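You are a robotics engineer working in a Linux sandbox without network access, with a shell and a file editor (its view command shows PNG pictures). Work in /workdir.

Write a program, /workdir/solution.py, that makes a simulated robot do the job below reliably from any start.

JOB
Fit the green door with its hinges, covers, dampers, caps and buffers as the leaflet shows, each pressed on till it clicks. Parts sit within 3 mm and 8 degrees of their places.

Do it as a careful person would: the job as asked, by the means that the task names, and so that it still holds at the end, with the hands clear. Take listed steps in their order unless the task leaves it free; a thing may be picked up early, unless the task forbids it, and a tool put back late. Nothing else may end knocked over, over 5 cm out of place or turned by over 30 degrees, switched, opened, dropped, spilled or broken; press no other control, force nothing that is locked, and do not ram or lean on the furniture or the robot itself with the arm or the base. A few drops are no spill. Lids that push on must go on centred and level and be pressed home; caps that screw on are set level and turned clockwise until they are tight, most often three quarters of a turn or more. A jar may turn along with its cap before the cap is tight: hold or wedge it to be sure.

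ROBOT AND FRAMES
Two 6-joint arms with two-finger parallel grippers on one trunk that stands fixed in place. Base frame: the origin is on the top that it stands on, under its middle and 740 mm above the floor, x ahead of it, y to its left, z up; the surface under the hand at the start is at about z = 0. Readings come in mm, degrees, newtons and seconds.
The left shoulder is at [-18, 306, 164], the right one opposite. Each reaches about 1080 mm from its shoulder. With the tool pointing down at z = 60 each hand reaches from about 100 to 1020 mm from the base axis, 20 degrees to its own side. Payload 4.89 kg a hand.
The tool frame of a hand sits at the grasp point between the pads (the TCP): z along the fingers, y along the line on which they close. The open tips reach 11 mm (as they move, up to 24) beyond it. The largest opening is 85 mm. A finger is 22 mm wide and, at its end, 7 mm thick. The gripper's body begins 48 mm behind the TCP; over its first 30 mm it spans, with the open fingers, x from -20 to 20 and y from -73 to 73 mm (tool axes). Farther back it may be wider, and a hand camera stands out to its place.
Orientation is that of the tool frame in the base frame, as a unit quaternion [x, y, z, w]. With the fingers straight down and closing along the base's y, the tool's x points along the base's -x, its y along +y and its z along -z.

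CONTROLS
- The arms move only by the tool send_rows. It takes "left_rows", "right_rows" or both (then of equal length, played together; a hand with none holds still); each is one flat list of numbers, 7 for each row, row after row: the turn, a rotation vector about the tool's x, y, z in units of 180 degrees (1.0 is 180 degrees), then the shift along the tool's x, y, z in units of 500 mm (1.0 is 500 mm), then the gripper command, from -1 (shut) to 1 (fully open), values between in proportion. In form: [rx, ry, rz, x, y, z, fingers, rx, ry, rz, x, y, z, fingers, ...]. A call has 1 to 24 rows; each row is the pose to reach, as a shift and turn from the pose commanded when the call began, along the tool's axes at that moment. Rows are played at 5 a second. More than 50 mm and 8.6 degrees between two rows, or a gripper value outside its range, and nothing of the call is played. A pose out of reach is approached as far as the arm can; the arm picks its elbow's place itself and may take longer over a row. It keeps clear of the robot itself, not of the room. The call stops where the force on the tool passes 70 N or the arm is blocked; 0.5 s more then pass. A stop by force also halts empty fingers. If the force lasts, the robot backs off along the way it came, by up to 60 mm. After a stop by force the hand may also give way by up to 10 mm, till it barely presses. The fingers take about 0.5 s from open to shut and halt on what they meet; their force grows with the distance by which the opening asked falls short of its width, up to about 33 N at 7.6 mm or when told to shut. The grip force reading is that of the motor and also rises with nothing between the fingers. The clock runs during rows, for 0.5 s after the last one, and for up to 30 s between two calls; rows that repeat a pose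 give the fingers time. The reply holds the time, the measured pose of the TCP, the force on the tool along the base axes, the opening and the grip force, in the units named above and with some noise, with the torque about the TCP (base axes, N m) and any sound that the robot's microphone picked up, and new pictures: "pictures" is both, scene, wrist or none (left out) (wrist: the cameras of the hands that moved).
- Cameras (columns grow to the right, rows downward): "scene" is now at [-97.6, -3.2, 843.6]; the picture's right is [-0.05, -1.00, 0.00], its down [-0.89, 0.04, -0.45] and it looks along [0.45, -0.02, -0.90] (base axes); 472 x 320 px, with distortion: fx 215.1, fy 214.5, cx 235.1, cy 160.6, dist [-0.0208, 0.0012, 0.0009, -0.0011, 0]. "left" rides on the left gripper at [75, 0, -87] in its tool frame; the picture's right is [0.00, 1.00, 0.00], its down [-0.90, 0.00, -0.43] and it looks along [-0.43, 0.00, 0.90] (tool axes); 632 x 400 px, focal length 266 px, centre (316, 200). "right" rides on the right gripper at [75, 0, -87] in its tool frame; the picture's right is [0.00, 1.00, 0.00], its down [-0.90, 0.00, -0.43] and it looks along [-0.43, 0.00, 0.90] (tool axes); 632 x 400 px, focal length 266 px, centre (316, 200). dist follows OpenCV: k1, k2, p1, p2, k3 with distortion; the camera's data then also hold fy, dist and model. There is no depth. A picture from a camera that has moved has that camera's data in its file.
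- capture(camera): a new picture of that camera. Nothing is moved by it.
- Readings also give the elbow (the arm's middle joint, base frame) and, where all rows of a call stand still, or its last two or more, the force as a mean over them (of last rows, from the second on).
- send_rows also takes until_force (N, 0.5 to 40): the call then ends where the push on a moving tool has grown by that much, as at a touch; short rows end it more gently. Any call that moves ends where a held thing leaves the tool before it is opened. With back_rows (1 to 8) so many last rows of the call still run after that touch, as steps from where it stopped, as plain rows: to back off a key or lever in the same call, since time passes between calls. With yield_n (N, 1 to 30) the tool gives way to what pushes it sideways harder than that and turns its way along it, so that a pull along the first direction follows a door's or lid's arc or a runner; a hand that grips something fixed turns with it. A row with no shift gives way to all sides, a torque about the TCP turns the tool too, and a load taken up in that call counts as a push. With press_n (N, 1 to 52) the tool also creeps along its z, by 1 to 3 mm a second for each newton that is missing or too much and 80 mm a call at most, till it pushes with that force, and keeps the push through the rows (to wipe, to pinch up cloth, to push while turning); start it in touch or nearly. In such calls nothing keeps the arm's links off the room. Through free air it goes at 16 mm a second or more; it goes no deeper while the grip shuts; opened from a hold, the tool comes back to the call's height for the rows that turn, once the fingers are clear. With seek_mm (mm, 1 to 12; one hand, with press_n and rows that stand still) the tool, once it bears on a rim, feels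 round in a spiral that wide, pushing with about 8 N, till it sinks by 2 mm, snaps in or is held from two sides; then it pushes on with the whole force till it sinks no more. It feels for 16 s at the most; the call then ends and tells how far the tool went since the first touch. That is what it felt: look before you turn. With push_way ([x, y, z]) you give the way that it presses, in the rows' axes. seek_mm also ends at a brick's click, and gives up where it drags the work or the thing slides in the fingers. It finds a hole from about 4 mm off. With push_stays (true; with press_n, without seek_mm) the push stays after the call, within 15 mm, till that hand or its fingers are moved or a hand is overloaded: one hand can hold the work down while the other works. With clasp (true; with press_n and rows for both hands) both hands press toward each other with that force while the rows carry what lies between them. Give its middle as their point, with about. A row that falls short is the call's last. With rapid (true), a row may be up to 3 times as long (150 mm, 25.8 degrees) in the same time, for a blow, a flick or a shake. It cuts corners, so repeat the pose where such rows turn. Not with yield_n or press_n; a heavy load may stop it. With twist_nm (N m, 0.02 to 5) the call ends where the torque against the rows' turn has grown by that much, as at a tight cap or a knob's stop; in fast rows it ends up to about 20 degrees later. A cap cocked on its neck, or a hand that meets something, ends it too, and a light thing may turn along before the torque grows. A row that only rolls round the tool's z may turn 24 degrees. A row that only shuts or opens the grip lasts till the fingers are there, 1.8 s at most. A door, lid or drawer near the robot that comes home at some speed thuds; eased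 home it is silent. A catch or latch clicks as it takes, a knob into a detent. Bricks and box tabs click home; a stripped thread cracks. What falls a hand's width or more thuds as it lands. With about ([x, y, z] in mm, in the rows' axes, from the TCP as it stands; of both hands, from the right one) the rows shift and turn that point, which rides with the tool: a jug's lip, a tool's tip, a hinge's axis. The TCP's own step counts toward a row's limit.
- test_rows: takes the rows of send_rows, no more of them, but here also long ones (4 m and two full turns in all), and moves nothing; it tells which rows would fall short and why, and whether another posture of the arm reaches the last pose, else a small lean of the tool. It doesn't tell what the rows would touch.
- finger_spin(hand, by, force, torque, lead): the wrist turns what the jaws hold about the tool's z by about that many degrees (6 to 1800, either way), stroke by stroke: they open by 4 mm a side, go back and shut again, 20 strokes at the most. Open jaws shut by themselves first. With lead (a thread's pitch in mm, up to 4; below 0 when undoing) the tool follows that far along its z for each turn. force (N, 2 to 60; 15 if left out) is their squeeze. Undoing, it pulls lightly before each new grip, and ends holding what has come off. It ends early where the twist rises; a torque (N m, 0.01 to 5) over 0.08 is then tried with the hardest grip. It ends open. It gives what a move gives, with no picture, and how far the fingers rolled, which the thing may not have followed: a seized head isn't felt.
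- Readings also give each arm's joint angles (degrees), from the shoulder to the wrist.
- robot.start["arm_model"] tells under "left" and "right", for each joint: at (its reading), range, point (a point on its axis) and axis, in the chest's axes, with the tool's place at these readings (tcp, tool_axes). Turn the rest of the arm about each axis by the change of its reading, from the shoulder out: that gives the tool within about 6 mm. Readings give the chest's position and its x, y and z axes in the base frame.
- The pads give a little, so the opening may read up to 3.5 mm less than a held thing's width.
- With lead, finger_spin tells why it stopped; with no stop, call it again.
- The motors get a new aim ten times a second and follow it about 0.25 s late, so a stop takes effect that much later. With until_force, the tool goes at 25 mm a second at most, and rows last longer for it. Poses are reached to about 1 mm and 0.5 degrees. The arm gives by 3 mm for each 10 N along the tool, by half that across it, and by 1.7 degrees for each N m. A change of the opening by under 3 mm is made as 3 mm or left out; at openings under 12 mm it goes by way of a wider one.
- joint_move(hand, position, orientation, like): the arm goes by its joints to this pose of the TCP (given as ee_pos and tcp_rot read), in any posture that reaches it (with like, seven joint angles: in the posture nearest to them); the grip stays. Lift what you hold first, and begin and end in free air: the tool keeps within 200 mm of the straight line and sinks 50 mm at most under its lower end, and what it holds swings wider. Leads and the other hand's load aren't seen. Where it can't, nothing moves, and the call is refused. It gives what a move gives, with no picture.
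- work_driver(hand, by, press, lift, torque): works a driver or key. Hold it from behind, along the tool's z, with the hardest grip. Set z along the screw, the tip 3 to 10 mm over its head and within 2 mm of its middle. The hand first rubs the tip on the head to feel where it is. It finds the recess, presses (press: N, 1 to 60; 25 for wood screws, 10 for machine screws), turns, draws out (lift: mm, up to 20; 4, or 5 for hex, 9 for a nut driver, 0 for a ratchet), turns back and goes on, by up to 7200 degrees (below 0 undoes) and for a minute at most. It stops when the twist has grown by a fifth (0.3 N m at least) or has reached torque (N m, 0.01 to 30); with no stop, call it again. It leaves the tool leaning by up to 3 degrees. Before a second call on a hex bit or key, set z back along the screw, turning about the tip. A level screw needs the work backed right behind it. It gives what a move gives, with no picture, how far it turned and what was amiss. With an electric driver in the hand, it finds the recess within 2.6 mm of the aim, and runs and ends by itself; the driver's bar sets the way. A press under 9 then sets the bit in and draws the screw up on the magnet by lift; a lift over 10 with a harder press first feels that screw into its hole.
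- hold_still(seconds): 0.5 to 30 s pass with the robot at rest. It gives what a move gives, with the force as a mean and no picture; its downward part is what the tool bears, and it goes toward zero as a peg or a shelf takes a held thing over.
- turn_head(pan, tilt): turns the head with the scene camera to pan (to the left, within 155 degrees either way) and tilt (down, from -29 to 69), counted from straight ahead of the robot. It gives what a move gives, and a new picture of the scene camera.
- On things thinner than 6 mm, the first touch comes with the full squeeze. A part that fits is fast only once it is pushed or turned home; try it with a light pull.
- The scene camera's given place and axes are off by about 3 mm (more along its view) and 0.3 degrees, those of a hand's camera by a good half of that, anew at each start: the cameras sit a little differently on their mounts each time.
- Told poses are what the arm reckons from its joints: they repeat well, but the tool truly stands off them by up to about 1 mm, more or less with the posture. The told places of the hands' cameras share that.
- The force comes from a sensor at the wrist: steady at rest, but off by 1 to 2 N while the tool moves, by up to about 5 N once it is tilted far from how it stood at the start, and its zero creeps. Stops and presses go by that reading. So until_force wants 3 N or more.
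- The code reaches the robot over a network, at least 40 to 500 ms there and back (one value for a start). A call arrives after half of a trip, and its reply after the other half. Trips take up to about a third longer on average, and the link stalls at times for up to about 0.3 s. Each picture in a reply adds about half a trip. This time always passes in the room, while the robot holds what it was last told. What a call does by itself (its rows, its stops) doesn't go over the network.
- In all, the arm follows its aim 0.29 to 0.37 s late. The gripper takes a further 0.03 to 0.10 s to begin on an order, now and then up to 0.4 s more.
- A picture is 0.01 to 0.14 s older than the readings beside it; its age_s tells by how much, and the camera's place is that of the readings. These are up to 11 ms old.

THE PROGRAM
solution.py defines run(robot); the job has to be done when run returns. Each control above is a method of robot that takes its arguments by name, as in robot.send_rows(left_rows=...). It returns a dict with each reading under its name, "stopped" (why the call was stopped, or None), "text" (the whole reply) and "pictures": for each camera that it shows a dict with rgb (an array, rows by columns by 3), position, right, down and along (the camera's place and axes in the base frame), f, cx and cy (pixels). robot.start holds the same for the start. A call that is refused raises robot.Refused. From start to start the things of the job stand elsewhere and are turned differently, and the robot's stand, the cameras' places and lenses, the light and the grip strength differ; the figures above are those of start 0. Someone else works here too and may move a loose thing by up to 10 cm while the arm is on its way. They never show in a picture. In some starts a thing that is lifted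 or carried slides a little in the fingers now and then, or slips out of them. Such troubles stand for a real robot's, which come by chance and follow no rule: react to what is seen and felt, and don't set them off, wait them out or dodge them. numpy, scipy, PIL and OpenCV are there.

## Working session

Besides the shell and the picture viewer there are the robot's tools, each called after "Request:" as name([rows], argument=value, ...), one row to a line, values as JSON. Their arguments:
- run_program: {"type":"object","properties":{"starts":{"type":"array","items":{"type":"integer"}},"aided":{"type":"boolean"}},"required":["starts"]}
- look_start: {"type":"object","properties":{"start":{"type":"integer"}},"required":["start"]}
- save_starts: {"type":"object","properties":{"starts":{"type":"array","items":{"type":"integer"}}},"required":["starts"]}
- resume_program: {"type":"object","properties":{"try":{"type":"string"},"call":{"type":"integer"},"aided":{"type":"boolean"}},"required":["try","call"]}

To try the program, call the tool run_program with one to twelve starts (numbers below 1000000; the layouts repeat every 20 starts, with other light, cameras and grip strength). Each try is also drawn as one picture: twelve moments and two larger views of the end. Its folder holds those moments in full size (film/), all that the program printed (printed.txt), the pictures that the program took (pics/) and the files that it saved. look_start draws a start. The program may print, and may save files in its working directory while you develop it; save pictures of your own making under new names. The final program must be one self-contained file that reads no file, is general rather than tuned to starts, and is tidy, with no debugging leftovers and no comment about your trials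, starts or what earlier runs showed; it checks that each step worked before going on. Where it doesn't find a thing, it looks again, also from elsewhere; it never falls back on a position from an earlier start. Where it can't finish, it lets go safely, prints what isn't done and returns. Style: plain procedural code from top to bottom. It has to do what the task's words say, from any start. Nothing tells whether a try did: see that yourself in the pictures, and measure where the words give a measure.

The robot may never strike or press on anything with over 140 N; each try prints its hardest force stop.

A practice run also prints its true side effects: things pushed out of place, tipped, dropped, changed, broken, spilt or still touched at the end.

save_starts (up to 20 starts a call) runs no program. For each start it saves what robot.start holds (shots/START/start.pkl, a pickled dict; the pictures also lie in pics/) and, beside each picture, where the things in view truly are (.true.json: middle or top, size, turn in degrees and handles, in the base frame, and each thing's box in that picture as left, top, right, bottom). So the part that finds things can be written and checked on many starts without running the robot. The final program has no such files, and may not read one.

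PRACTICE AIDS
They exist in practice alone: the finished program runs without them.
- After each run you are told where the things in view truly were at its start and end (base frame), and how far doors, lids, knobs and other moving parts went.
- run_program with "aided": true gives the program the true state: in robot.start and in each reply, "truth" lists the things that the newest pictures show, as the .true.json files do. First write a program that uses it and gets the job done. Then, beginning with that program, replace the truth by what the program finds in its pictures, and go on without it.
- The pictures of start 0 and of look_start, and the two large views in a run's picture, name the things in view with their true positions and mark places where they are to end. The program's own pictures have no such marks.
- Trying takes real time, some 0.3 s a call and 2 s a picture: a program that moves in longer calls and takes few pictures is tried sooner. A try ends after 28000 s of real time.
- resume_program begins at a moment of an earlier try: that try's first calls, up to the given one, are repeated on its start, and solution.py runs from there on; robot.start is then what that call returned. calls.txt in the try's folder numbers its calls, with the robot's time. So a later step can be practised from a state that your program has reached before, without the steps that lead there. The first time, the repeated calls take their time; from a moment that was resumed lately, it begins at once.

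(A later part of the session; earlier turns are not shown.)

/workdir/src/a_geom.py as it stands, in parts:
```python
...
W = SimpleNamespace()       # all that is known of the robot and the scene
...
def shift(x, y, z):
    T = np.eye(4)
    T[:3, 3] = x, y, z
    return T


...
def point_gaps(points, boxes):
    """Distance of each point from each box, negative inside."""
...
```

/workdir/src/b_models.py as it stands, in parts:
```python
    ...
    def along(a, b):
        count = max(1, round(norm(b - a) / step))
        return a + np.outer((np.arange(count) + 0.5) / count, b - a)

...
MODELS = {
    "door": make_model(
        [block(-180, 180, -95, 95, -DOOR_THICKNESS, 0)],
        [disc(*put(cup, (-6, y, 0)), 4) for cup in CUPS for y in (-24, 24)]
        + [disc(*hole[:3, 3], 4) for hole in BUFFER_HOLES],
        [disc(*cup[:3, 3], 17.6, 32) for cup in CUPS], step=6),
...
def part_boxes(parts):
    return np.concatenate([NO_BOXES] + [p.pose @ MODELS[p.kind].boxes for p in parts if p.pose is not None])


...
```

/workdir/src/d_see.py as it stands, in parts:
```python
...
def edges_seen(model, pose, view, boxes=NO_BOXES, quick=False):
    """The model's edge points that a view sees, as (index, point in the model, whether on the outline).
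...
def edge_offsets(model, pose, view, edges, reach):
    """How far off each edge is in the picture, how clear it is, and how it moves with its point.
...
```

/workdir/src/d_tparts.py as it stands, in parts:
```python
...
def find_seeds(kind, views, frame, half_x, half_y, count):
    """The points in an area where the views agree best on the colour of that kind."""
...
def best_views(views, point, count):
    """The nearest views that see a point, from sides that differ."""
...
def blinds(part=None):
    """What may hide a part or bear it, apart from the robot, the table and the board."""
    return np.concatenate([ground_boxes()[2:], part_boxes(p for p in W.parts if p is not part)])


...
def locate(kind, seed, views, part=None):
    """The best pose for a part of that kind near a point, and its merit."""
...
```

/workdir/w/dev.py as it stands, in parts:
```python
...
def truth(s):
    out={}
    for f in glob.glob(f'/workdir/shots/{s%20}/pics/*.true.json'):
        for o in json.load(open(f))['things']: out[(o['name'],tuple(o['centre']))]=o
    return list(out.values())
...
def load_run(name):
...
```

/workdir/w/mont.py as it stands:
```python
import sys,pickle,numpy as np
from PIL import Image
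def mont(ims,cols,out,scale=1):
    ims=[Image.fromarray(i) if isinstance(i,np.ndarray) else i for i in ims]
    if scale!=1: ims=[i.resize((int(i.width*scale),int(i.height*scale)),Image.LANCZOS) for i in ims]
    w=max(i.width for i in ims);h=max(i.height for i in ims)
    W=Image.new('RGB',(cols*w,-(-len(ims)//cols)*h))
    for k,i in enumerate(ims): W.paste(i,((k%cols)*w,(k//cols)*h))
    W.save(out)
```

```bash
cd /workdir; cat src/c_arm.py
```

```text
# ---------------------------------------------------------------- the arms

# The left arm; the right one is its mirror image.
SHOULDER = np.array([60.0, 420, 164])
UPPER_ARM, FOREARM, SIDE_STEP, WRIST, TOOL = 425.0, 392.0, 134.0, 100.0, 242.0
JOINT_LOW = np.array([-100.0, -75, 12, -20, 22, -171])
JOINT_HIGH = np.array([150.0, 105, 157, 265, 158, 171])
MIRROR = np.diag([1.0, -1, 1, 1])
FULL_OPEN = 85.0

# Balls round each link: their middles in the link's frame, and their radii.
LINK_BALLS = [
    [(0, 0, -150, 94), (0, 0, -108, 94), (0, 0, -25, 72), (0, 0, 0, 76), (0, -50, 0, 64), (0, -134, 0, 80)],
    [(0, -138, z, 62 if z < 100 else 52) for z in range(50, 400, 45)]
    + [(0, -s, UPPER_ARM, 58) for s in (7, 55, 105, 150)],
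    [(0, -7, z, 42) for z in range(70, 380, 38)] + [(0, -s, FOREARM, 43) for s in (-15, 20, 60, 100)],
    [(x, 0, 0, 43) for x in (-12, 25, 65, 105)],
    [(0, 0, z, 42) for z in (-262, -225, -195, -165, -140, -118)],
]
FIXED_BALLS = 4
RADII = np.array([ball[3] for link in LINK_BALLS for ball in link], float)
LINK_OF = np.array([i for i, link in enumerate(LINK_BALLS) for _ in link])


def tip_reach(opening):
    """How far the fingertips stand beyond the tool's origin."""
    return math.sqrt(57.15 ** 2 - (opening / 2 - 5.35) ** 2) - 32.7


def gripper_boxes(opening):
    half, tip = opening / 2, tip_reach(opening)

    def link(y0, z0, y1, z1, thickness, width):
        length = math.hypot(y1 - y0, z1 - z0)
        return shift(0, y0, z0) @ turn(X, math.degrees(math.atan2(y0 - y1, z1 - z0))) @ box(
            -width / 2, width / 2, -thickness / 2, thickness / 2, -5, length + 5)

    elbow = np.interp(opening, (0, 23, 50, 85), (54, 58, 61, 63)), np.interp(opening, (0, 85), (-62, -85))
    finger = np.array([
        box(-11, 11, half, half + 6.5, tip - 38, tip), box(-8, 8, half + 6.5, half + 13, tip - 38, tip - 6),
        box(-14, 14, half + 1, half + 31, tip - 52, tip - 38),
        link(half + 25, tip - 47, *elbow, 14, 26), link(half + 7.5, tip - 48, 13, -80, 12, 39)])
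    body = [box(-16, 16, -42, 42, -102, -47), box(-36, 36, -36, 36, -156, -102), box(-57, -30, -18, 18, -119, -81),
            box(61, 96, -16, 16, -114, -82), box(36, 66, -8, 8, -126, -102)]
    return np.concatenate([finger, turn(Z, 180) @ finger, body])


def hand_balls(opening, load=None):
    """Balls round the gripper and the part that it carries, in the tool's frame."""
    half, tip = opening / 2, tip_reach(opening)
    balls = [(0, 0, -75, 36), (75, 0, -100, 26), (48, 0, -114, 16), (-28, 0, -100, 34)]
    for side in (-1, 1):
        balls += [(0, side * (41 + half / 7), tip - 99, 28), (0, side * (half + 17), tip - 53, 22),
                  (0, side * (half + 5), tip - 23, 16), (0, side * (half + 1), tip - 11, 17)]
    if load is not None:
        m = MODELS[load.kind]
        cells = np.floor((m.at - m.middle) / 24 + 0.5)
        for cell in np.unique(cells, axis=0):
            points = m.at[(cells == cell).all(1)]
            middle = (points.min(0) + points.max(0)) / 2
            balls.append((*put(load.in_hand, middle), norm(points - middle, axis=1).max()))
    return np.array(balls)


def link_frames(hand, q):
    q = np.asarray(q, float)
    base = shift(*SHOULDER) @ turn(Z, -q[..., 0])
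    upper = base @ turn(Y, q[..., 1])
    fore = upper @ shift(0, 0, UPPER_ARM) @ turn(Y, q[..., 2])
    wrist = fore @ shift(0, -SIDE_STEP, FOREARM) @ turn(Y, -q[..., 3])
    tool = wrist @ shift(WRIST, 0, 0) @ turn(X, q[..., 4] - 90) @ turn(Z, q[..., 5]) @ DOWN @ shift(0, 0, TOOL)
    frames = [base, upper, fore, wrist, tool]
    return frames if hand == "left" else [MIRROR @ f for f in frames[:4]] + [MIRROR @ tool @ MIRROR]


def solve_arm(hand, T, limits=True):
    """The joint angles for a tool pose, or None."""
    if hand == "right":
        T = MIRROR @ T @ MIRROR
    wrist = T[:3, 3] - TOOL * T[:3, Z] - SHOULDER
    out = math.hypot(wrist[X], wrist[Y])
    if out < SIDE_STEP + (30 if limits else 0):
        return None
    swing = -math.degrees(math.atan2(wrist[Y], wrist[X]) + math.asin(SIDE_STEP / out))
    M = turn(Z, swing) @ T @ DOWN
    pitch = math.atan2(M[0, 2], M[2, 2])
    x = math.sqrt(out ** 2 - SIDE_STEP ** 2) - WRIST * math.cos(pitch)
    z = wrist[Z] + WRIST * math.sin(pitch)
    c = (x * x + z * z - UPPER_ARM ** 2 - FOREARM ** 2) / (2 * UPPER_ARM * FOREARM)
    if abs(c) > 1:
        return None
    elbow = math.acos(c)
    lift = math.atan2(x, z) - math.atan2(FOREARM * math.sin(elbow), UPPER_ARM + FOREARM * c)
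    q = np.r_[swing, np.degrees([lift, elbow, lift + elbow - pitch, math.acos(np.clip(M[1, 2], -1, 1)),
                                 math.atan2(M[1, 0], M[1, 1])])]
    if q[0] < JOINT_LOW[0] - 30:
        q[0] += 360
    return q if not limits or ((q > JOINT_LOW) & (q < JOINT_HIGH)).all() else None


def arm_balls(hand, q, extra):
    """Middles and radii of the balls round an arm and its hand, for one or many postures."""
    frames = link_frames(hand, q)
    local = [np.array(link, float) for link in LINK_BALLS] + [extra]
    middles = [b[:, :3] @ f[..., :3, :3].swapaxes(-1, -2) + f[..., None, :3, 3]
               for b, f in zip(local, frames + frames[-1:])]
    return np.concatenate(middles, -2), np.r_[RADII, extra[:, 3]]


def ball_gap(a, ra, b, rb):
    squares = (a * a).sum(-1)[..., None] + (b * b).sum(-1)[..., None, :] - 2 * a @ b.swapaxes(-1, -2)
    return (np.sqrt(np.maximum(squares, 0)) - ra[:, None] - rb).min((-1, -2))


def arm_gap(hand, q, extra, boxes, other=None, hand_too=True):
    """The least gap of an arm from the boxes, itself, the other arm's balls and postures that it has balked at."""
    middles, radii = arm_balls(hand, q, extra)
    link = np.r_[LINK_OF, np.full(len(extra), 5)]
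    moving = (link > 0) & ((link < 5) | hand_too)
    gap = (point_gaps(middles[..., moving, :], boxes).min(-1) - radii[moving]).min(-1)
    for near, far in ((link <= 1, link >= 3), (link == 2, link == 5)):
        gap = np.minimum(gap, W.daring + ball_gap(middles[..., near, :], radii[near], middles[..., far, :], radii[far]))
    if other is not None:
        gap = np.minimum(gap, W.daring + ball_gap(middles, radii, *other))
    for balked in W.balked[hand]:
        gap = np.minimum(gap, 2 * np.abs(q - balked).max(-1))
    return gap


def tool_pose(hand):
    T = shift(*W.reading[hand + "_ee_pos"])
    T[:3, :3] = Rotation.from_quat(W.reading[hand + "_tcp_rot"]).as_matrix()
    return T


def posture(hand):
    q = solve_arm(hand, tool_pose(hand), limits=False)
    read = np.delete(W.reading[hand + "_joint angles"], 2)
    return read if q is None or np.abs(q - read).max() > 5 else q


def opening(hand):
    return W.reading[hand + "_opening"]


def force(hand):
    return np.array(W.reading[hand + "_contact_force"], float)


def standing_balls(hand):
    middles, radii = arm_balls(hand, posture(hand), hand_balls(opening(hand), W.load[hand]))
    return middles, radii + np.r_[np.where(LINK_OF > 0, 18, 0), np.full(len(radii) - len(LINK_OF), 8)]


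@functools.cache
def base_balls(hand, count=FIXED_BALLS):
    """The part of an arm that stays where it is, however the arm moves; with more balls, its shoulder at rest too."""
    middles, radii = arm_balls(hand, RESTS[8], hand_balls(0))
    return middles[:count], radii[:count]


# ---------------------------------------------------------------- moving

def note(reading):
    W.reading = {**W.reading, "heard": None, **reading}
    W.clicks += str(reading.get("heard")).count("snap") + str(reading.get("heard")).count("click")
    return W.reading


def check_grip(hand):
    """Notice when a part is no longer between the fingers."""
    part = W.load[hand]
    if part is not None and opening(hand) < min(W.width[hand] - 4, 5):
        part.near, part.in_hand, W.load[hand] = tool_pose(hand)[:3, 3], None, None
        raise Setback(f"the {part.kind} has slipped from the fingers")


def play(hand, poses, **options):
    """Send the poses as rows. Tells why the hand was stopped, if it was."""
    poses = list(poses)
    while poses:
        back, rows, last, give = inv(tool_pose(hand)), [], None, 0.4 * norm(force(hand))
        while poses and len(rows) < 24 * 7:
            step = back @ poses[0]
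            vector = rotation_vector(step)
            if rows and norm(vector) > 150:
                break
            rows += [*vector / 180, *step[:3, 3] / 500, W.grip[hand] / FULL_OPEN * 2 - 1]
            last = poses.pop(0)
        stopped = note(W.robot.send_rows(**{hand + "_rows": [float(v) for v in rows]}, **options))["stopped"]
        check_grip(hand)
        if not stopped and "press_n" not in options and apart(tool_pose(hand), last)[0] > 10 + give:
            W.balked[hand] += [q for q in [solve_arm(hand, (poses or [last])[-1])] if q is not None]
            stopped = "it fell short"
        if stopped:
            return stopped
    return None


def line(start, goal, step=30.0):
    distance, degrees = apart(start, goal)
    count = max(1, math.ceil(distance / step), math.ceil(degrees / 7))
    vector, way = rotation_vector(inv(start) @ goal), goal[:3, 3] - start[:3, 3]
    return [shift(*way * k / count) @ start @ spin(vector * k / count) for k in range(1, count + 1)]


def slide(hand, goal, step=30.0, rest=0, **options):
    """Move the tool in a straight line."""
    return play(hand, line(tool_pose(hand), goal, step) + [goal] * rest, **options)


def settle(hand, goal, tolerance=0.3):
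    """Take out what is left of the error at a pose."""
    for _ in range(3):
        distance, degrees = apart(tool_pose(hand), goal)
        if distance < tolerance and degrees < 0.4:
            return
        slide(hand, goal, rest=1)


def set_fingers(hand, width, rows=2):
    W.grip[hand] = min(max(width, 0.0), FULL_OPEN)
    play(hand, [tool_pose(hand)] * rows)


def between(a, b, step=3.0):
    count = max(1, math.ceil(np.abs((b - a) * (1.5, 1.5, 1.3, 1, 1, 0.5)).max() / step))
    return a + np.outer(np.arange(1, count + 1) / count, b - a)


def find_path(hand, start, goal, extra, boxes, other):
    """Postures with free straight ways between them: direct, over the top, or by two random trees."""
    ends = arm_gap(hand, np.array([start, goal]), extra, boxes, other)
    end_tips = link_frames(hand, np.array([start, goal]))[-1][:, :3, 3]

    def free(a, b):
        q = between(a, b)
        from_ends = norm(link_frames(hand, q)[-1][:, None, :3, 3] - end_tips, axis=2)
        wanted = np.minimum(14, (ends - 2 + 0.12 * from_ends).min(1))
        return (arm_gap(hand, q, extra, boxes, other) > wanted).all()

    def shortened(path):
        short = [path[0]]
        while len(path) > 1:
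            k = next((k for k in range(len(path) - 1, 1, -1) if free(path[0], path[k])), 1)
            short.append(path[k])
            path = path[k:]
        return short

    for rise in (0, 30, 70, 130, 200):
        high = [solve_arm(hand, shift(0, 0, rise) @ link_frames(hand, q)[-1]) for q in (start, goal)]
        path = [start, *(q for q in high if rise and q is not None), goal]
        if all(free(a, b) for a, b in zip(path, path[1:])):
            return shortened(path)
    low = np.maximum(np.minimum(start, goal) - (50, 45, 45, 60, 45, 40), JOINT_LOW)
    high = np.minimum(np.maximum(start, goal) + (50, 20, 40, 60, 45, 40), JOINT_HIGH)
    trees = [[[start]], [[goal]]]
    for k in range(1500):
        aim = W.random.uniform(low, high)
        for tree in trees[k % 2], trees[1 - k % 2]:
            branch = min(tree, key=lambda b: norm(b[-1] - aim))
            if tree is trees[k % 2]:
                aim = branch[-1] + (aim - branch[-1]) * min(1, W.random.uniform(8, 45) / norm(aim - branch[-1]))
            if not free(branch[-1], aim):
                break
            tree.append(branch + [aim])
        else:
            return shortened(trees[0][-1] + trees[1][-1][-2::-1])
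    return None


def travel(hand, goal, width=None):
    """Bring an arm to a posture through free air; the other arm makes way unless it holds the door."""
    width = W.grip[hand] if width is None else width
    extra = hand_balls(opening(hand), W.load[hand])
    if W.load[hand] is None:
        extra = np.concatenate([extra, hand_balls(width)[4:]])
    boxes = scene_boxes()
    if arm_gap(hand, goal, extra[:1], boxes, hand_too=False) < 0:
        raise Setback(f"there is no room for the {hand} arm")
    make_way(OTHER[hand], arm_balls(hand, goal, extra), 65)
    if ball_gap(*arm_balls(hand, goal, extra), *standing_balls(OTHER[hand])) < -W.daring and W.holder is None:
        W.balked[hand].append(goal)
        raise Setback(f"the {OTHER[hand]} arm can't get out of the way")
    path = find_path(hand, posture(hand), goal, extra, boxes, standing_balls(OTHER[hand]))
    if path is None and W.holder is None:
        alone = find_path(hand, posture(hand), goal, extra, boxes, base_balls(OTHER[hand]))
        if alone is not None:
            way = np.concatenate([between(a, b, 12) for a, b in zip(alone, alone[1:])])
            middles, radii = arm_balls(hand, way, extra)
            make_way(OTHER[hand], (middles.reshape(-1, 3), np.tile(radii, len(way))))
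            path = find_path(hand, posture(hand), goal, extra, boxes, standing_balls(OTHER[hand]))
    if path is None:
        raise Setback(f"the {hand} arm finds no free way")
    W.grip[hand] = width
    follow(hand, path)


def follow(hand, path):
    poses = []
    for a, b in zip(path, path[1:]):
        for step in (8, 6, 4.5, 3.5, 2.5, 1.5, 0.8):
            piece = link_frames(hand, np.vstack([a, between(a, b, step)]))[-1]
            moves = inv(piece[:-1]) @ piece[1:]
            if norm(moves[:, :3, 3], axis=1).max() < 45 and norm(rotation_vector(moves), axis=1).max() < 8:
                break
        poses += list(piece[1:])
    start, stopped = tool_pose(hand), play(hand, poses)
    if stopped:
        reached = np.argmin([sum(apart(pose, tool_pose(hand))) for pose in poses])
        way_back = [start, *poses[:reached]][:-6:-1]
        play(hand, line(tool_pose(hand), way_back[0]) + way_back[1:])
        raise Setback(f"the {hand} arm did not get where it was sent: {stopped}")


RESTS = [np.array([swing, lift, elbow, lift + elbow, 90, 0.0]) for swing in (-25, -10, 10, 35, 60, 100, 135)
         for lift, elbow in ((-5, 110), (-25, 120), (-40, 135), (-15, 60))]


def make_way(hand, balls, room=30):
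    """Put an idle arm to rest where it is clear of these balls."""
    start, extra = posture(hand), hand_balls(opening(hand), W.load[hand])

    def clearance(q):
        middles, radii = arm_balls(hand, q, extra)
        return ball_gap(middles[..., FIXED_BALLS:, :], radii[FIXED_BALLS:], *balls)

    if hand == W.holder or clearance(start) > room - 8:
        return
    boxes, other = scene_boxes(), standing_balls(OTHER[hand])
    rests = np.array([np.r_[rest[:5], start[5]] for rest in RESTS]).clip(JOINT_LOW, JOINT_HIGH)
    gaps = clearance(rests)
    costs = np.abs(rests - start).max(1) + 20 * np.maximum(room - gaps, 0) + 0.4 * np.maximum(150 - gaps, 0)
    usable = (arm_gap(hand, rests, extra, boxes, other) > 14) & (gaps > clearance(start) + 3)
    for rest in rests[usable][np.argsort(costs[usable])][:5]:
        path = find_path(hand, start, rest, extra, boxes, other)
        if path is not None:
            return follow(hand, path)
```

```bash
cd /workdir; sed -n '/^def edges_seen/,/^def rough_board/p' src/d_see.py; grep -n '"cover"' -A8 src/b_models.py | head -40
```

```text
def edges_seen(model, pose, view, boxes=NO_BOXES, quick=False):
    """The model's edge points that a view sees, as (index, point in the model, whether on the outline).

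    With `quick`, only every third point is taken, and only the shape itself hides any.
    """
    eye = put(inv(pose), camera_pose(view)[:3, 3])
    rays = eye - model.at
    front1, front2 = (rays * model.n1).sum(1) > 0, (rays * model.n2).sum(1) > 0
    k = np.flatnonzero(np.where(model.style == SMOOTH, front1 != front2, front1 | front2))[::3 if quick else 1]
    out, outline = (model.n1 + model.n2)[k], (front1 != front2)[k]
    seen = np.ones(len(k), bool)
    for s in model.solids if len(model.solids) > 1 else ():
        a, b = (model.at[k] + 0.05 * out) @ s.planes[:, :3].T + s.planes[:, 3], s.planes @ (*eye, 1)
        cut = a / (a - b + 1e-12)
        seen &= np.where(a > b, cut, 0).max(1) >= np.where(a <= b, cut, 1).min(1).clip(None, 1)
    if quick:
        return k[seen], model.at[k][seen], outline[seen]
    across = np.cross(model.along[k], rays[k])
    across *= np.sign((across * out).sum(1))[:, None]
    points = model.at[k] + model.rounding[k] * (unit(np.where(outline[:, None], across, out)) - out)
    seen[seen] = in_sight(view, put(pose, points[seen] + 0.8 * out[seen]), boxes)
    return k[seen], points[seen], outline[seen]


def edge_lines(model, pose, view, edges):
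    """Where the edge points fall in the picture, and the way along the edge and across it, out of a spot."""
    k, points, _ = edges
    pixels, local = project(view, put(pose, points))
    along = unit(project(view, put(pose, points + 0.1 * model.along[k]))[0] - pixels)
    return pixels, along, along[:, ::-1] * (-1, 1), local


def edge_offsets(model, pose, view, edges, reach):
    """How far off each edge is in the picture, how clear it is, and how it moves with its point.

    On the outline a change of tint is preferred, which a shadow does not make.
    """
    k, _, outline = edges
    pixels, along, across, local = edge_lines(model, pose, view, edges)
    steps = np.arange(-reach - 2, reach + 2.1, 0.5)
    lines = pixels[:, None] + steps[:, None] * across[:, None]
    profile = sum(sample(view.image, lines + side * along[:, None]) for side in (-1, 0, 1)) / 3
    change, level, steps = profile[:, 3:-1] - profile[:, 1:-3], profile[:, 2:-2].mean(2), steps[3:-3]
    grey = change.mean(2)
    strength = np.sqrt(grey ** 2 + 3 * ((change - grey[..., None]) ** 2).sum(2))
    strength = np.where(model.style[k, None] == SPOT, np.maximum(grey, 0), strength)
    contrast = (strength / (level + 20))[:, 1:-1]
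    trust = 0.07 + outline[:, None] * np.hypot(*(tint[:, 6:] - tint[:, :-6] for tint in tints(profile))).clip(0.03, 0.2)
    trust /= trust.max(1, keepdims=True)
    peaks = (strength[:, 1:-1] >= strength[:, :-2]) & (strength[:, 1:-1] > strength[:, 2:])
    merit = peaks * trust * np.minimum(contrast, 0.25) * np.exp(-0.5 * (steps / (0.6 * reach)) ** 2)
    i, j = np.arange(len(pixels)), merit.argmax(1)
    a, b, c = strength[i, j], strength[i, j + 1], strength[i, j + 2]
    offset = steps[j] + 0.5 * np.clip(0.5 * (a - c) / (a - 2 * b + c - 1e-6), -0.5, 0.5)
    clear = np.clip((contrast[i, j] - 0.015) / 0.08, 0, 1) * np.sqrt(trust[i, j]) * (merit.max(1) > 0)
    slope = np.c_[across, -(across * local[:, :2]).sum(1) / local[:, Z]] * view.focal[0] / local[:, 2:]
    return offset, clear, slope, local


def nudge(step):
    """The small move for a step of a fit: a shift, and a turn as the way of a point 20 mm out."""
    return shift(*step[:3]) @ spin(np.degrees(step[3:] / 20))


FINE = (3, 2.5, 2, 1.5, 1.5)
COARSE = (6, 5, 4, 3) + FINE


def fit(model, pose, views, reaches=COARSE, boxes=NO_BOXES, hold=None, axes=None, calibrate=False):
    """Move a shape till its edges lie on those of the pictures.

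    `hold` is (pose, stiffness): springs that draw the shape's six freedoms to that pose, along its own axes or
    those of the pose `axes`.
    With `calibrate` the hand cameras are shifted on their mounts too. Gives the pose and a score of 0 to 1.
    """
    size, centre = 18 if calibrate else 6, shift(*model.middle)
    for count, reach in enumerate(reaches):
        if count % 3 == 0:
            seen = [(view, edges_seen(model, pose, view, boxes)) for view in views]
            seen = [(view, edges) for view, edges in seen if len(edges[0]) > 8]
        if not seen:
            return pose, 0.0
        slopes, offsets, clears, ranks = [], [], [], []
        for view, edges in seen:
            offset, clear, slope, local = edge_offsets(model, pose, view, edges, reach)
            own = slope @ camera_pose(view)[:3, :3].T @ pose[:3, :3]
            rows = np.zeros((len(offset), size))
            rows[:, :6] = np.c_[own, np.cross(edges[1] - model.middle, own) / 20]
            if calibrate:
                first = 6 + 6 * HANDS.index(view.camera)
                rows[:, first:first + 6] = -np.c_[slope, np.cross(local, slope) / 20]
            slopes.append(rows)
            offsets.append(offset)
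            clears.append(clear)
            ranks.append(np.where(edges[2], 1, np.array([0.5, 0.5, 2, 1])[model.style[edges[0]].astype(int)]))
        slope, offset, clear, rank = (np.concatenate(a) for a in (slopes, offsets, clears, ranks))
        springs, slack = np.diag(np.r_[np.zeros(6), np.tile(np.repeat((0.3, 150), 3), 2)][:size]), np.zeros(size)
        if hold is not None:
            away = inv(pose @ centre) @ hold[0] @ centre
            ways = np.kron(np.eye(2), np.eye(3) if axes is None else pose[:3, :3].T @ axes[:3, :3])
            springs[:6, :6] = (ways * hold[1]) @ ways.T
            slack[:6] = np.r_[away[:3, 3], 20 * np.radians(rotation_vector(away))]
        for first, hand in zip(range(6, size, 6), HANDS):
            slack[first:first + 6] = -np.r_[W.mount[hand][:3, 3], 20 * np.radians(rotation_vector(W.mount[hand]))]
        step = np.zeros(size)
        for _ in range(4):
            weight = clear * rank / (1 + ((offset - slope @ step) / (0.25 * reach)) ** 2)
            step = np.linalg.solve((slope.T * weight) @ slope + springs + 0.3 * np.eye(size),
                                   slope.T @ (weight * offset) + springs @ slack)
        pose = pose @ centre @ nudge(step[:6]) @ inv(centre)
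        for first, hand in zip(range(6, size, 6), HANDS):
            W.mount[hand] = W.mount[hand] @ nudge(step[first:first + 6])
    match = clear * np.exp(-0.5 * ((offset - slope @ step) / 0.7) ** 2)
    return pose, float((rank * match).sum() / (rank.sum() + 10))
104:    "cover": make_model(
105-        [block(-11.5, 11.5, -34.5, 34.5, -2, 4, 1.7),
106-         block(-11.5, 11.5, -34.5, -31.5, -4, -2), block(-11.5, 11.5, 31.5, 34.5, -4, -2)]),
107-    "damper": make_model(
108-        [block(-14, 14, -11.5, 11.5, -1.5, 10.5, 1.7),
109-         block(-14, 14, -11.5, -8.5, -10.5, -1.5), block(-14, 14, 8.5, 11.5, -10.5, -1.5),
110-         solid([(x, a, 4.5 + b) for x in (-25, -14) for a, b in circle(3.5, 16)], 1.0)]),
111-    "cap": make_model(
112-        [block(-15, 15, -11.2, 11.2, 3, 6, 0.6), block(-15, 15, -11.2, -8.4, -6, 3), block(-15, 15, 8.4, 11.2, -6, 3)]),
--
142:    "cover": [cup @ shift(-8.5, 0, 4.3) for cup in CUPS],
143-    "damper": [cup @ shift(33.9, 0, 23.5) for cup in CUPS],
144-    "cap": [cup @ shift(65.9, 0, 18.5) for cup in CUPS],
145-    "buffer": BUFFER_HOLES,
146-}
147-
148-
149-def assembly(middle=MODELS["door"].middle, radius=np.inf):
150-    """The door and the parts that are fast on it, as one shape, with its edges within a radius of a point."""
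```

```bash
cd /workdir; cat runs/02[123]_*/printed.txt | grep -a "^Setback" | sed -E 's/\[.*\]//' | sort | uniq -c | sort -rn; for d in runs/02[123]_*; do echo -n "$(basename $d):$(grep -ac '^Setback' $d/printed.txt) "; done; echo; cat w/hooks.py | head -90; python3 - <<'P'
exec(open('/workdir/w/dev.py').read())
for o in truth(19): print({k:o[k] for k in o if k in('name','centre')})
P
```

```text
     12 Setback: a cover is not where it was thought to be.
      9 Setback: the fingers met something on the way to the hinge.
      9 Setback: the fingers met something on the way to the cover.
      8 Setback: the fingers can't get at a cover.
      7 Setback: the left arm did not get where it was sent: it fell short.
      7 Setback: the fingers met something on the way to the buffer.
      6 Setback: the right arm did not get where it was sent: it fell short.
      4 Setback: a damper is not where it was thought to be.
      3 Setback: the left arm can't get out of the way.
      3 Setback: the cap has slipped from the fingers.
      3 Setback: the buffer has slipped from the fingers.
      2 Setback: the hinge is not seen to lie on its seat.
      2 Setback: the cover is not seen to lie on its seat.
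      2 Setback: the buffer is not seen to lie on its seat.
      2 Setback: a cap is not where it was thought to be.
      1 Setback: the right arm can't get out of the way.
      1 Setback: the hinge has not clicked.
      1 Setback: the damper has slipped from the fingers.
      1 Setback: the cover is no longer as it was seen.
      1 Setback: the cap or the door has shifted.
      1 Setback: the buffer has not clicked.
      1 Setback: the buffer does not sit at its place.
      1 Setback: something is in the way where the hinge was to be laid.
      1 Setback: a buffer is not where it was thought to be.
021_start24:8 021_start26:1 021_start28:1 021_start30:10 022_start27:1 022_start29:1 022_start31:0 022_start33:1 022_start34:0 022_start35:0 023_start37:7 023_start38:0 023_start39:17 023_start40:1 023_start41:11 023_start42:11 023_start43:1 023_start44:0 023_start45:8 023_start50:2 023_start52:2 023_start56:5 
# ---------------------------------------------------------------- dev hooks
import warnings; warnings.simplefilter("ignore")
import pickle, time, traceback, base64
DEV = SimpleNamespace(views=[], tag="", log=[], t0=time.time(), calls=0, resume=None)
class Counting:
    def __init__(s, robot): s._r = robot; s.start = robot.start; s.Refused = robot.Refused
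    def __getattr__(s, name):
        def call(**k):
            r = getattr(s._r, name)(**k)
            DEV.calls += 1
            st = r.get("stopped")
            if st and "has grown" not in st and "changed by as much" not in st and "touch" not in st or k.get("seek_mm"):
                print(f"  <c{DEV.calls}> {st} | {r['text'][:260] if k.get('seek_mm') else ''}".replace("\n", " "))
            if r.get("heard") and r["heard"] != "snap": print(f"  <c{DEV.calls}> heard {r['heard']}")
            DEV.reply = r
            return r
        return call
_take_view = take_view
def take_view(camera):
    view = _take_view(camera)
    d = {k: v for k, v in vars(view).items() if k not in ("image", "rgb")}
    d.update(png=cv2.imencode(".png", view.rgb)[1], tag=DEV.tag, truth=DEV.reply.get("truth"), time=W.reading["time_s"],
             opening=opening(camera) if camera in HANDS else None, state=pickle.dumps(dev_state()))
    view.number = len(DEV.views)
    DEV.views.append(d)
    return view
def dev_state():
    s = {k: v for k, v in vars(W).items() if k not in ("robot", "reading")}
    s["reading"] = {k: v for k, v in W.reading.items() if k not in ("pictures", "text", "truth", "arm_model")}
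    return s
def dev_save():
    pickle.dump({"views": DEV.views, "log": DEV.log, "state": dev_state()}, open("dev.pkl", "wb"))
_run, _begin = run, begin
def begin(robot):
    return _begin(robot if isinstance(robot, Counting) else Counting(robot))
def run(robot):
    import builtins, io
    np.set_printoptions(precision=2, suppress=True, linewidth=170)
    log, short = open("log.txt", "w"), []
    def both(*a):
        text = " ".join(map(str, a)); log.write(text + "\n"); log.flush()
        if not text.startswith(" "): builtins.print(text[:1500])
    globals()["print"] = both
    try:
        if DEV.resume:
            vars(W).update(pickle.loads(base64.b64decode(DEV.resume))); W.robot = Counting(robot); note(robot.start)
            DEV.calls = DEV.first
            (globals().get("experiment") or fit_parts)()
            print("left:", [part.kind for part in W.parts if part.seat is None])
        else:
            (globals().get("experiment") or _run)(robot)
    except BaseException:
        print(traceback.format_exc())
    dev_save()
    print("dev: sim", W.reading["time_s"], "real", round(time.time() - DEV.t0), "cpu", round(time.process_time()), "views", len(DEV.views))
def _brief(v):
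    if isinstance(v, np.ndarray) and v.shape == (4, 4):
        return f"{v[:3, 3].round(1)}{Rotation.from_matrix(v[:3, :3]).as_euler('ZYX', degrees=True).round(1)}".replace("  ", " ").replace("[ ", "[").replace(" ]", "]")
    if isinstance(v, (float, np.floating)): return f"{v:.2f}"
    if isinstance(v, tuple): return "(" + ", ".join(map(_brief, v)) + ")"
    return str(v) if isinstance(v, (str, bool, int, np.bool_, type(None))) else "."
def trace(name, before=None, after=None):
    f = globals()[name]
    def g(*a, **k):
        b = before(*a, **k) if before else None
        r = f(*a, **k)
        if after is not False:
            print(f"  [{W.reading['time_s']:.0f} c{DEV.calls} v{len(DEV.views)-1}] {name} {after(r, b, *a, **k) if after else _brief(r)}")
        return r
    globals()[name] = g
def _stop(s): return f"{s.hand[0]} w{s.width:.0f}/{s.gape:.0f} t{angle((s.pose @ s.grasp)[:3, 2], -UP):.0f} at {s.grasp[:3, 3].round(0)} room {s.cost:.0f} e{getattr(s, 'effort', 0):.0f}" + (f" lift {s.lift:.0f}" if s.lift > .1 else "")
def _plan(r, b, part, goals):
    what = part.kind + (" to seat" if goals and goals[0][1] is not None else " ASIDE")
    if r is None: return f"{what} NONE cpu {time.process_time() - b:.0f}"
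    return f"{what} c{r.cost:.0f} {_stop(r.pick)} -> {_stop(r.place)} {r.place.pose[:2, 3].round()}{' HANDOVER' * (r.meeting is not None)} cpu {time.process_time() - b:.0f}"
def _checkpoint(part):
    DEV.tag = part.kind
    DEV.log.append(("state", DEV.calls, pickle.dumps(dev_state())))
    print(f" == {part.kind} c{DEV.calls} t{W.reading['time_s']:.0f} setbacks {part.setbacks}")
    if time.time() - DEV.t0 > 5200: raise KeyboardInterrupt("dev time limit")
trace("work_on", _checkpoint, False)
trace("plan_carry", lambda *a, **k: time.process_time(), _plan)
trace("plan_leave", None, lambda r, b, *a: r and _stop(r))
trace("track_door", lambda *a: W.door, lambda r, b, v, seat=None: f"{r:.2f} d{_brief(inv(b @ (np.eye(4) if seat is None else seat)) @ W.door @ (np.eye(4) if seat is None else seat))}")
trace("check_hand", lambda h, *v: W.load[h].in_hand, lambda r, b, h, v, *w: f"{r:.2f}{'x2' * len(w)} o{opening(h)} d{_brief(inv(b) @ W.load[h].in_hand)}{_true(v, W.load[h])}")
trace("inspect", lambda p, *a: p.pose, lambda r, b, p, *a: f"{p.kind} {r[0].camera[0]} {_brief(p.pose)} moved {differs(p.kind, b, p.pose):.1f} m{refine(p, p.pose, r)[1]:.2f}")
trace("shove", None, lambda r, b, p: f"{p.hand} {_brief(p.start)} moved {r.round()} of {(p.end - p.start)[:3, 3].round()}")
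trace("come_down", None, lambda r, b, h, *a: f"{h[0]} short {r:.1f}")
trace("feel_in", lambda h, w: tool_pose(h), lambda r, b, h, w: f"moved {(tool_pose(h) - b)[:3, 3].round(1)}")
trace("press", lambda h, k, z, height: (height(), W.clicks), lambda r, b, h, k, z, height: f"{b[0]:.1f}->{height():.1f} f{(force(h) - z).round(0)} clicks {W.clicks - b[1]}")
{'name': 'green cupboard door', 'centre': [332.0, 80.0, 25.0]}
{'name': 'cup hinge', 'centre': [501.0, 432.0, 15.0]}
{'name': 'cup hinge', 'centre': [516.0, -201.0, 17.0]}
{'name': 'cup cover', 'centre': [237.0, 361.0, 13.0]}
{'name': 'cup cover', 'centre': [323.0, -183.0, 13.0]}
{'name': 'hinge damper', 'centre': [257.0, 467.0, 20.0]}
{'name': 'hinge damper', 'centre': [253.0, -256.0, 20.0]}
{'name': 'arm cap', 'centre': [317.0, 392.0, 15.0]}
{'name': 'arm cap', 'centre': [332.0, -274.0, 15.0]}
{'name': 'door buffer', 'centre': [340.0, -234.0, 16.0]}
{'name': 'leaflet', 'centre': [625.0, 90.0, 133.0]}
{'name': 'leaflet', 'centre': [559.0, -750.0, 133.0]}
{'name': 'hinge parts board', 'centre': [347.0, 105.0, 13.0]}
{'name': 'pad plate', 'centre': [395.0, -625.0, 5.0]}
{'name': 'new rubber mount', 'centre': [248.0, -595.0, 28.0]}
{'name': 'new rubber mount', 'centre': [203.0, -595.0, 28.0]}
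```

```bash
cd /workdir; cat > /tmp/q6.py <<'P'
exec(open('/workdir/w/dev.py').read())
NAMES={'hinge':'cup hinge','cover':'cup cover','damper':'hinge damper','cap':'arm cap','buffer':'door buffer'}
def weakest(kind,pose,views,boxes):
    model=MODELS[kind]; num=np.zeros(3); den=np.zeros(3)+1e-6
    for view in views:
        e=edges_seen(model,pose,view,boxes)
        if len(e[0])<9: continue
        off,clear,slope,local=edge_offsets(model,pose,view,e,1.5)
        match=clear*np.exp(-0.5*(off/0.7)**2)
        w=np.where(e[2],1,0.5)[:,None]*model.along[e[0]]**2
        num+=match@w; den+=w.sum(0)
    return num/den
out=[]
for name in sys.argv[1:]:
    views,log=load_run(name); s=int(name.split('start')[1])
    st=pickle.loads(log[0][2]); vars(W).update(st)
    sv=views[:12]
    for v in sv: v.image*=W.gains[v.camera]
    kind='cover'
    tr=np.array([o['centre'] for o in truth(s) if o['name']==NAMES[kind]])
    for p in W.parts:
        if p.kind in('cover','cap','buffer'): p.pose=None
    seeds=find_seeds(kind,sv,W.board@shift(0,-40,0),540,290,22)
    for i,sd in enumerate(seeds):
        if point_gaps(sd,part_boxes(W.parts)).min(initial=99)<=6: continue
        pose,val=locate(kind,sd,sv)
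        if pose is None or val<0.25: continue
        d=norm(tr[:,:2]-pose[:2,3],axis=1).min() if len(tr) else -1
        w=weakest(kind,pose,best_views(sv,sd,4),blinds())
        print(name,i,sd.round(),pose[:3,3].round(),round(val,2),'TRUE' if 0<=d<12 else 'd%.0f'%d,w.round(2),flush=True)
P
R=$(ls runs | grep -E '^02[123]_start'); A=$(echo "$R" | awk 'NR%2==1'); B=$(echo "$R" | awk 'NR%2==0'); export OMP_NUM_THREADS=1
(timeout 560 python3 /tmp/q6.py 023_start39 $(echo "$A" | grep -v start39) > /tmp/q6a.txt 2>&1 &) ; timeout 560 python3 /tmp/q6.py $(echo "$B" | grep -v start39) > /tmp/q6b.txt 2>&1; sleep 5; cat /tmp/q6a.txt /tmp/q6b.txt | wc -l;  cat /tmp/q6a.txt /tmp/q6b.txt | grep -c TRUE; cat /tmp/q6a.txt /tmp/q6b.txt | awk '{print $1}' | uniq | wc -l
```

```text
389
95
22
```

```bash
cd /workdir; python3 - <<'P'
import re,numpy as np
rows=[]
for l in open('/tmp/q6a.txt').readlines()+open('/tmp/q6b.txt').readlines():
    m=re.match(r'(\S+) (\d+) \[(.*?)\] \[(.*?)\] (\S+) (\S+) \[(.*?)\]',l)
    if not m: print(l); continue
    rows.append((m[1],int(m[2]),np.array(m[4].split(),float),float(m[5]),m[6],np.array(m[7].split(),float)))
T=[r for r in rows if r[4]=='TRUE']; F=[r for r in rows if r[4]!='TRUE']
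# best true per (run, place)
best={}
for r in T:
    k=(r[0],round(r[2][1]/150))
    if k not in best: best[k]=r
    elif r[3]>best[k][3]: best[k]=(r[0],best[k][1],*r[2:])
for r in sorted(best.values(),key=lambda r:r[5][0])[:12]: print('T',r)
print(len(best),'first seed idx',sorted(r[1] for r in best.values()),'values',sorted(r[3] for r in best.values()))
for r in sorted(F,key=lambda r:-r[3])[:22]: print('F',r)
print('F by x-edge support'); 
for r in sorted(F,key=lambda r:-r[5][0])[:10]: print('F',r)
P
```

```text
T ('023_start37', 3, array([228., 229.,  13.]), 0.76, 'TRUE', array([0.55, 0.84, 0.7 ]))
T ('022_start27', 2, array([ 254., -231.,   13.]), 0.72, 'TRUE', array([0.63, 0.76, 0.62]))
T ('023_start43', 0, array([272., 478.,  12.]), 0.63, 'TRUE', array([0.65, 0.71, 0.57]))
T ('023_start43', 2, array([ 212., -149.,   10.]), 0.78, 'TRUE', array([0.67, 0.83, 0.8 ]))
T ('021_start26', 1, array([ 220., -213.,    9.]), 0.78, 'TRUE', array([0.68, 0.83, 0.73]))
T ('023_start50', 0, array([246., 377.,  13.]), 0.61, 'TRUE', array([0.68, 0.59, 0.53]))
T ('023_start41', 0, array([262., 432.,  12.]), 0.66, 'TRUE', array([0.69, 0.68, 0.53]))
T ('023_start45', 0, array([279., 471.,  14.]), 0.69, 'TRUE', array([0.69, 0.68, 0.7 ]))
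T ('021_start30', 2, array([ 198., -354.,   12.]), 0.73, 'TRUE', array([0.69, 0.78, 0.66]))
T ('023_start42', 0, array([332., 477.,  11.]), 0.74, 'TRUE', array([0.7 , 0.77, 0.72]))
T ('023_start44', 0, array([512., 359.,  12.]), 0.72, 'TRUE', array([0.72, 0.72, 0.8 ]))
T ('021_start30', 0, array([246., 377.,  12.]), 0.7, 'TRUE', array([0.74, 0.72, 0.6 ]))
43 first seed idx [0, 0, 0, 0, 0, 0, 0, 0, 0, 0, 0, 0, 0, 0, 0, 0, 0, 0, 0, 0, 1, 1, 1, 1, 1, 1, 1, 1, 1, 1, 1, 2, 2, 2, 2, 2, 2, 2, 2, 2, 3, 5, 10] values [0.61, 0.63, 0.65, 0.66, 0.69, 0.7, 0.71, 0.71, 0.72, 0.72, 0.72, 0.73, 0.74, 0.74, 0.75, 0.75, 0.76, 0.76, 0.76, 0.78, 0.78, 0.78, 0.78, 0.78, 0.78, 0.78, 0.78, 0.78, 0.79, 0.79, 0.79, 0.79, 0.8, 0.8, 0.8, 0.82, 0.82, 0.82, 0.83, 0.83, 0.84, 0.84, 0.84]
F ('023_start56', 0, array([241., 454.,  10.]), 0.8, 'd614', array([0.73, 0.85, 0.69]))
F ('023_start56', 2, array([241., 454.,  10.]), 0.78, 'd614', array([0.72, 0.83, 0.66]))
F ('022_start31', 10, array([ 472., -187.,   13.]), 0.59, 'd284', array([0.25, 0.75, 0.25]))
F ('023_start50', 12, array([ 468., -178.,   20.]), 0.56, 'd322', array([0.26, 0.8 , 0.08]))
F ('022_start35', 1, array([ 312., -322.,    9.]), 0.55, 'd199', array([0.17, 0.76, 0.37]))
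F ('021_start26', 10, array([516., 195.,   6.]), 0.54, 'd250', array([0.1 , 0.75, 0.17]))
F ('022_start35', 3, array([ 312., -322.,    9.]), 0.54, 'd199', array([0.16, 0.76, 0.41]))
F ('023_start50', 11, array([ 468., -183.,   21.]), 0.54, 'd319', array([0.23, 0.79, 0.11]))
F ('023_start41', 8, array([ 469., -157.,   19.]), 0.53, 'd329', array([0.25, 0.69, 0.18]))
F ('021_start26', 6, array([516., 195.,   6.]), 0.53, 'd250', array([0.13, 0.76, 0.23]))
F ('021_start26', 14, array([516., 173.,   6.]), 0.53, 'd271', array([0.1 , 0.75, 0.16]))
F ('021_start24', 21, array([525., 266.,   6.]), 0.52, 'd93', array([0.28, 0.69, 0.39]))
F ('021_start28', 19, array([468.,  58.,  17.]), 0.52, 'd283', array([0.3 , 0.7 , 0.06]))
F ('022_start31', 11, array([472., -60.,  13.]), 0.52, 'd331', array([0.2 , 0.67, 0.18]))
F ('021_start26', 4, array([516., -75.,   8.]), 0.52, 'd326', array([0.07, 0.67, 0.58]))
F ('021_start26', 7, array([516., -86.,   8.]), 0.52, 'd321', array([0.1 , 0.67, 0.57]))
F ('021_start26', 8, array([517., 230.,   6.]), 0.52, 'd214', array([0.06, 0.72, 0.17]))
F ('022_start33', 6, array([ 520., -130.,    9.]), 0.52, 'd330', array([0.22, 0.74, 0.19]))
F ('023_start39', 4, array([513., 266.,  10.]), 0.51, 'd292', array([0.07, 0.64, 0.62]))
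F ('023_start39', 6, array([513., 262.,   9.]), 0.51, 'd293', array([0.1 , 0.61, 0.56]))
F ('021_start24', 19, array([516., 217.,  17.]), 0.51, 'd141', array([0.32, 0.75, 0.12]))
F ('022_start31', 13, array([ 473., -186.,    7.]), 0.51, 'd285', array([0.17, 0.65, 0.36]))
F by x-edge support
F ('023_start56', 0, array([241., 454.,  10.]), 0.8, 'd614', array([0.73, 0.85, 0.69]))
F ('023_start56', 2, array([241., 454.,  10.]), 0.78, 'd614', array([0.72, 0.83, 0.66]))
F ('023_start52', 15, array([518., 402.,  11.]), 0.33, 'd305', array([0.65, 0.25, 0.19]))
F ('022_start33', 20, array([518., 388.,  13.]), 0.31, 'd256', array([0.65, 0.32, 0.08]))
F ('023_start56', 7, array([538., 489.,   9.]), 0.34, 'd691', array([0.65, 0.65, 0.66]))
F ('021_start24', 7, array([428., 489.,  22.]), 0.49, 'd156', array([0.63, 0.65, 0.34]))
F ('021_start24', 6, array([353., 491.,  15.]), 0.36, 'd207', array([0.6 , 0.48, 0.14]))
F ('021_start30', 20, array([382., 394.,  12.]), 0.41, 'd137', array([0.57, 0.46, 0.12]))
F ('021_start28', 4, array([ 163., -226.,   19.]), 0.4, 'd145', array([0.51, 0.46, 0.28]))
F ('023_start56', 20, array([517.,  75.,  14.]), 0.5, 'd322', array([0.49, 0.6 , 0.18]))
```

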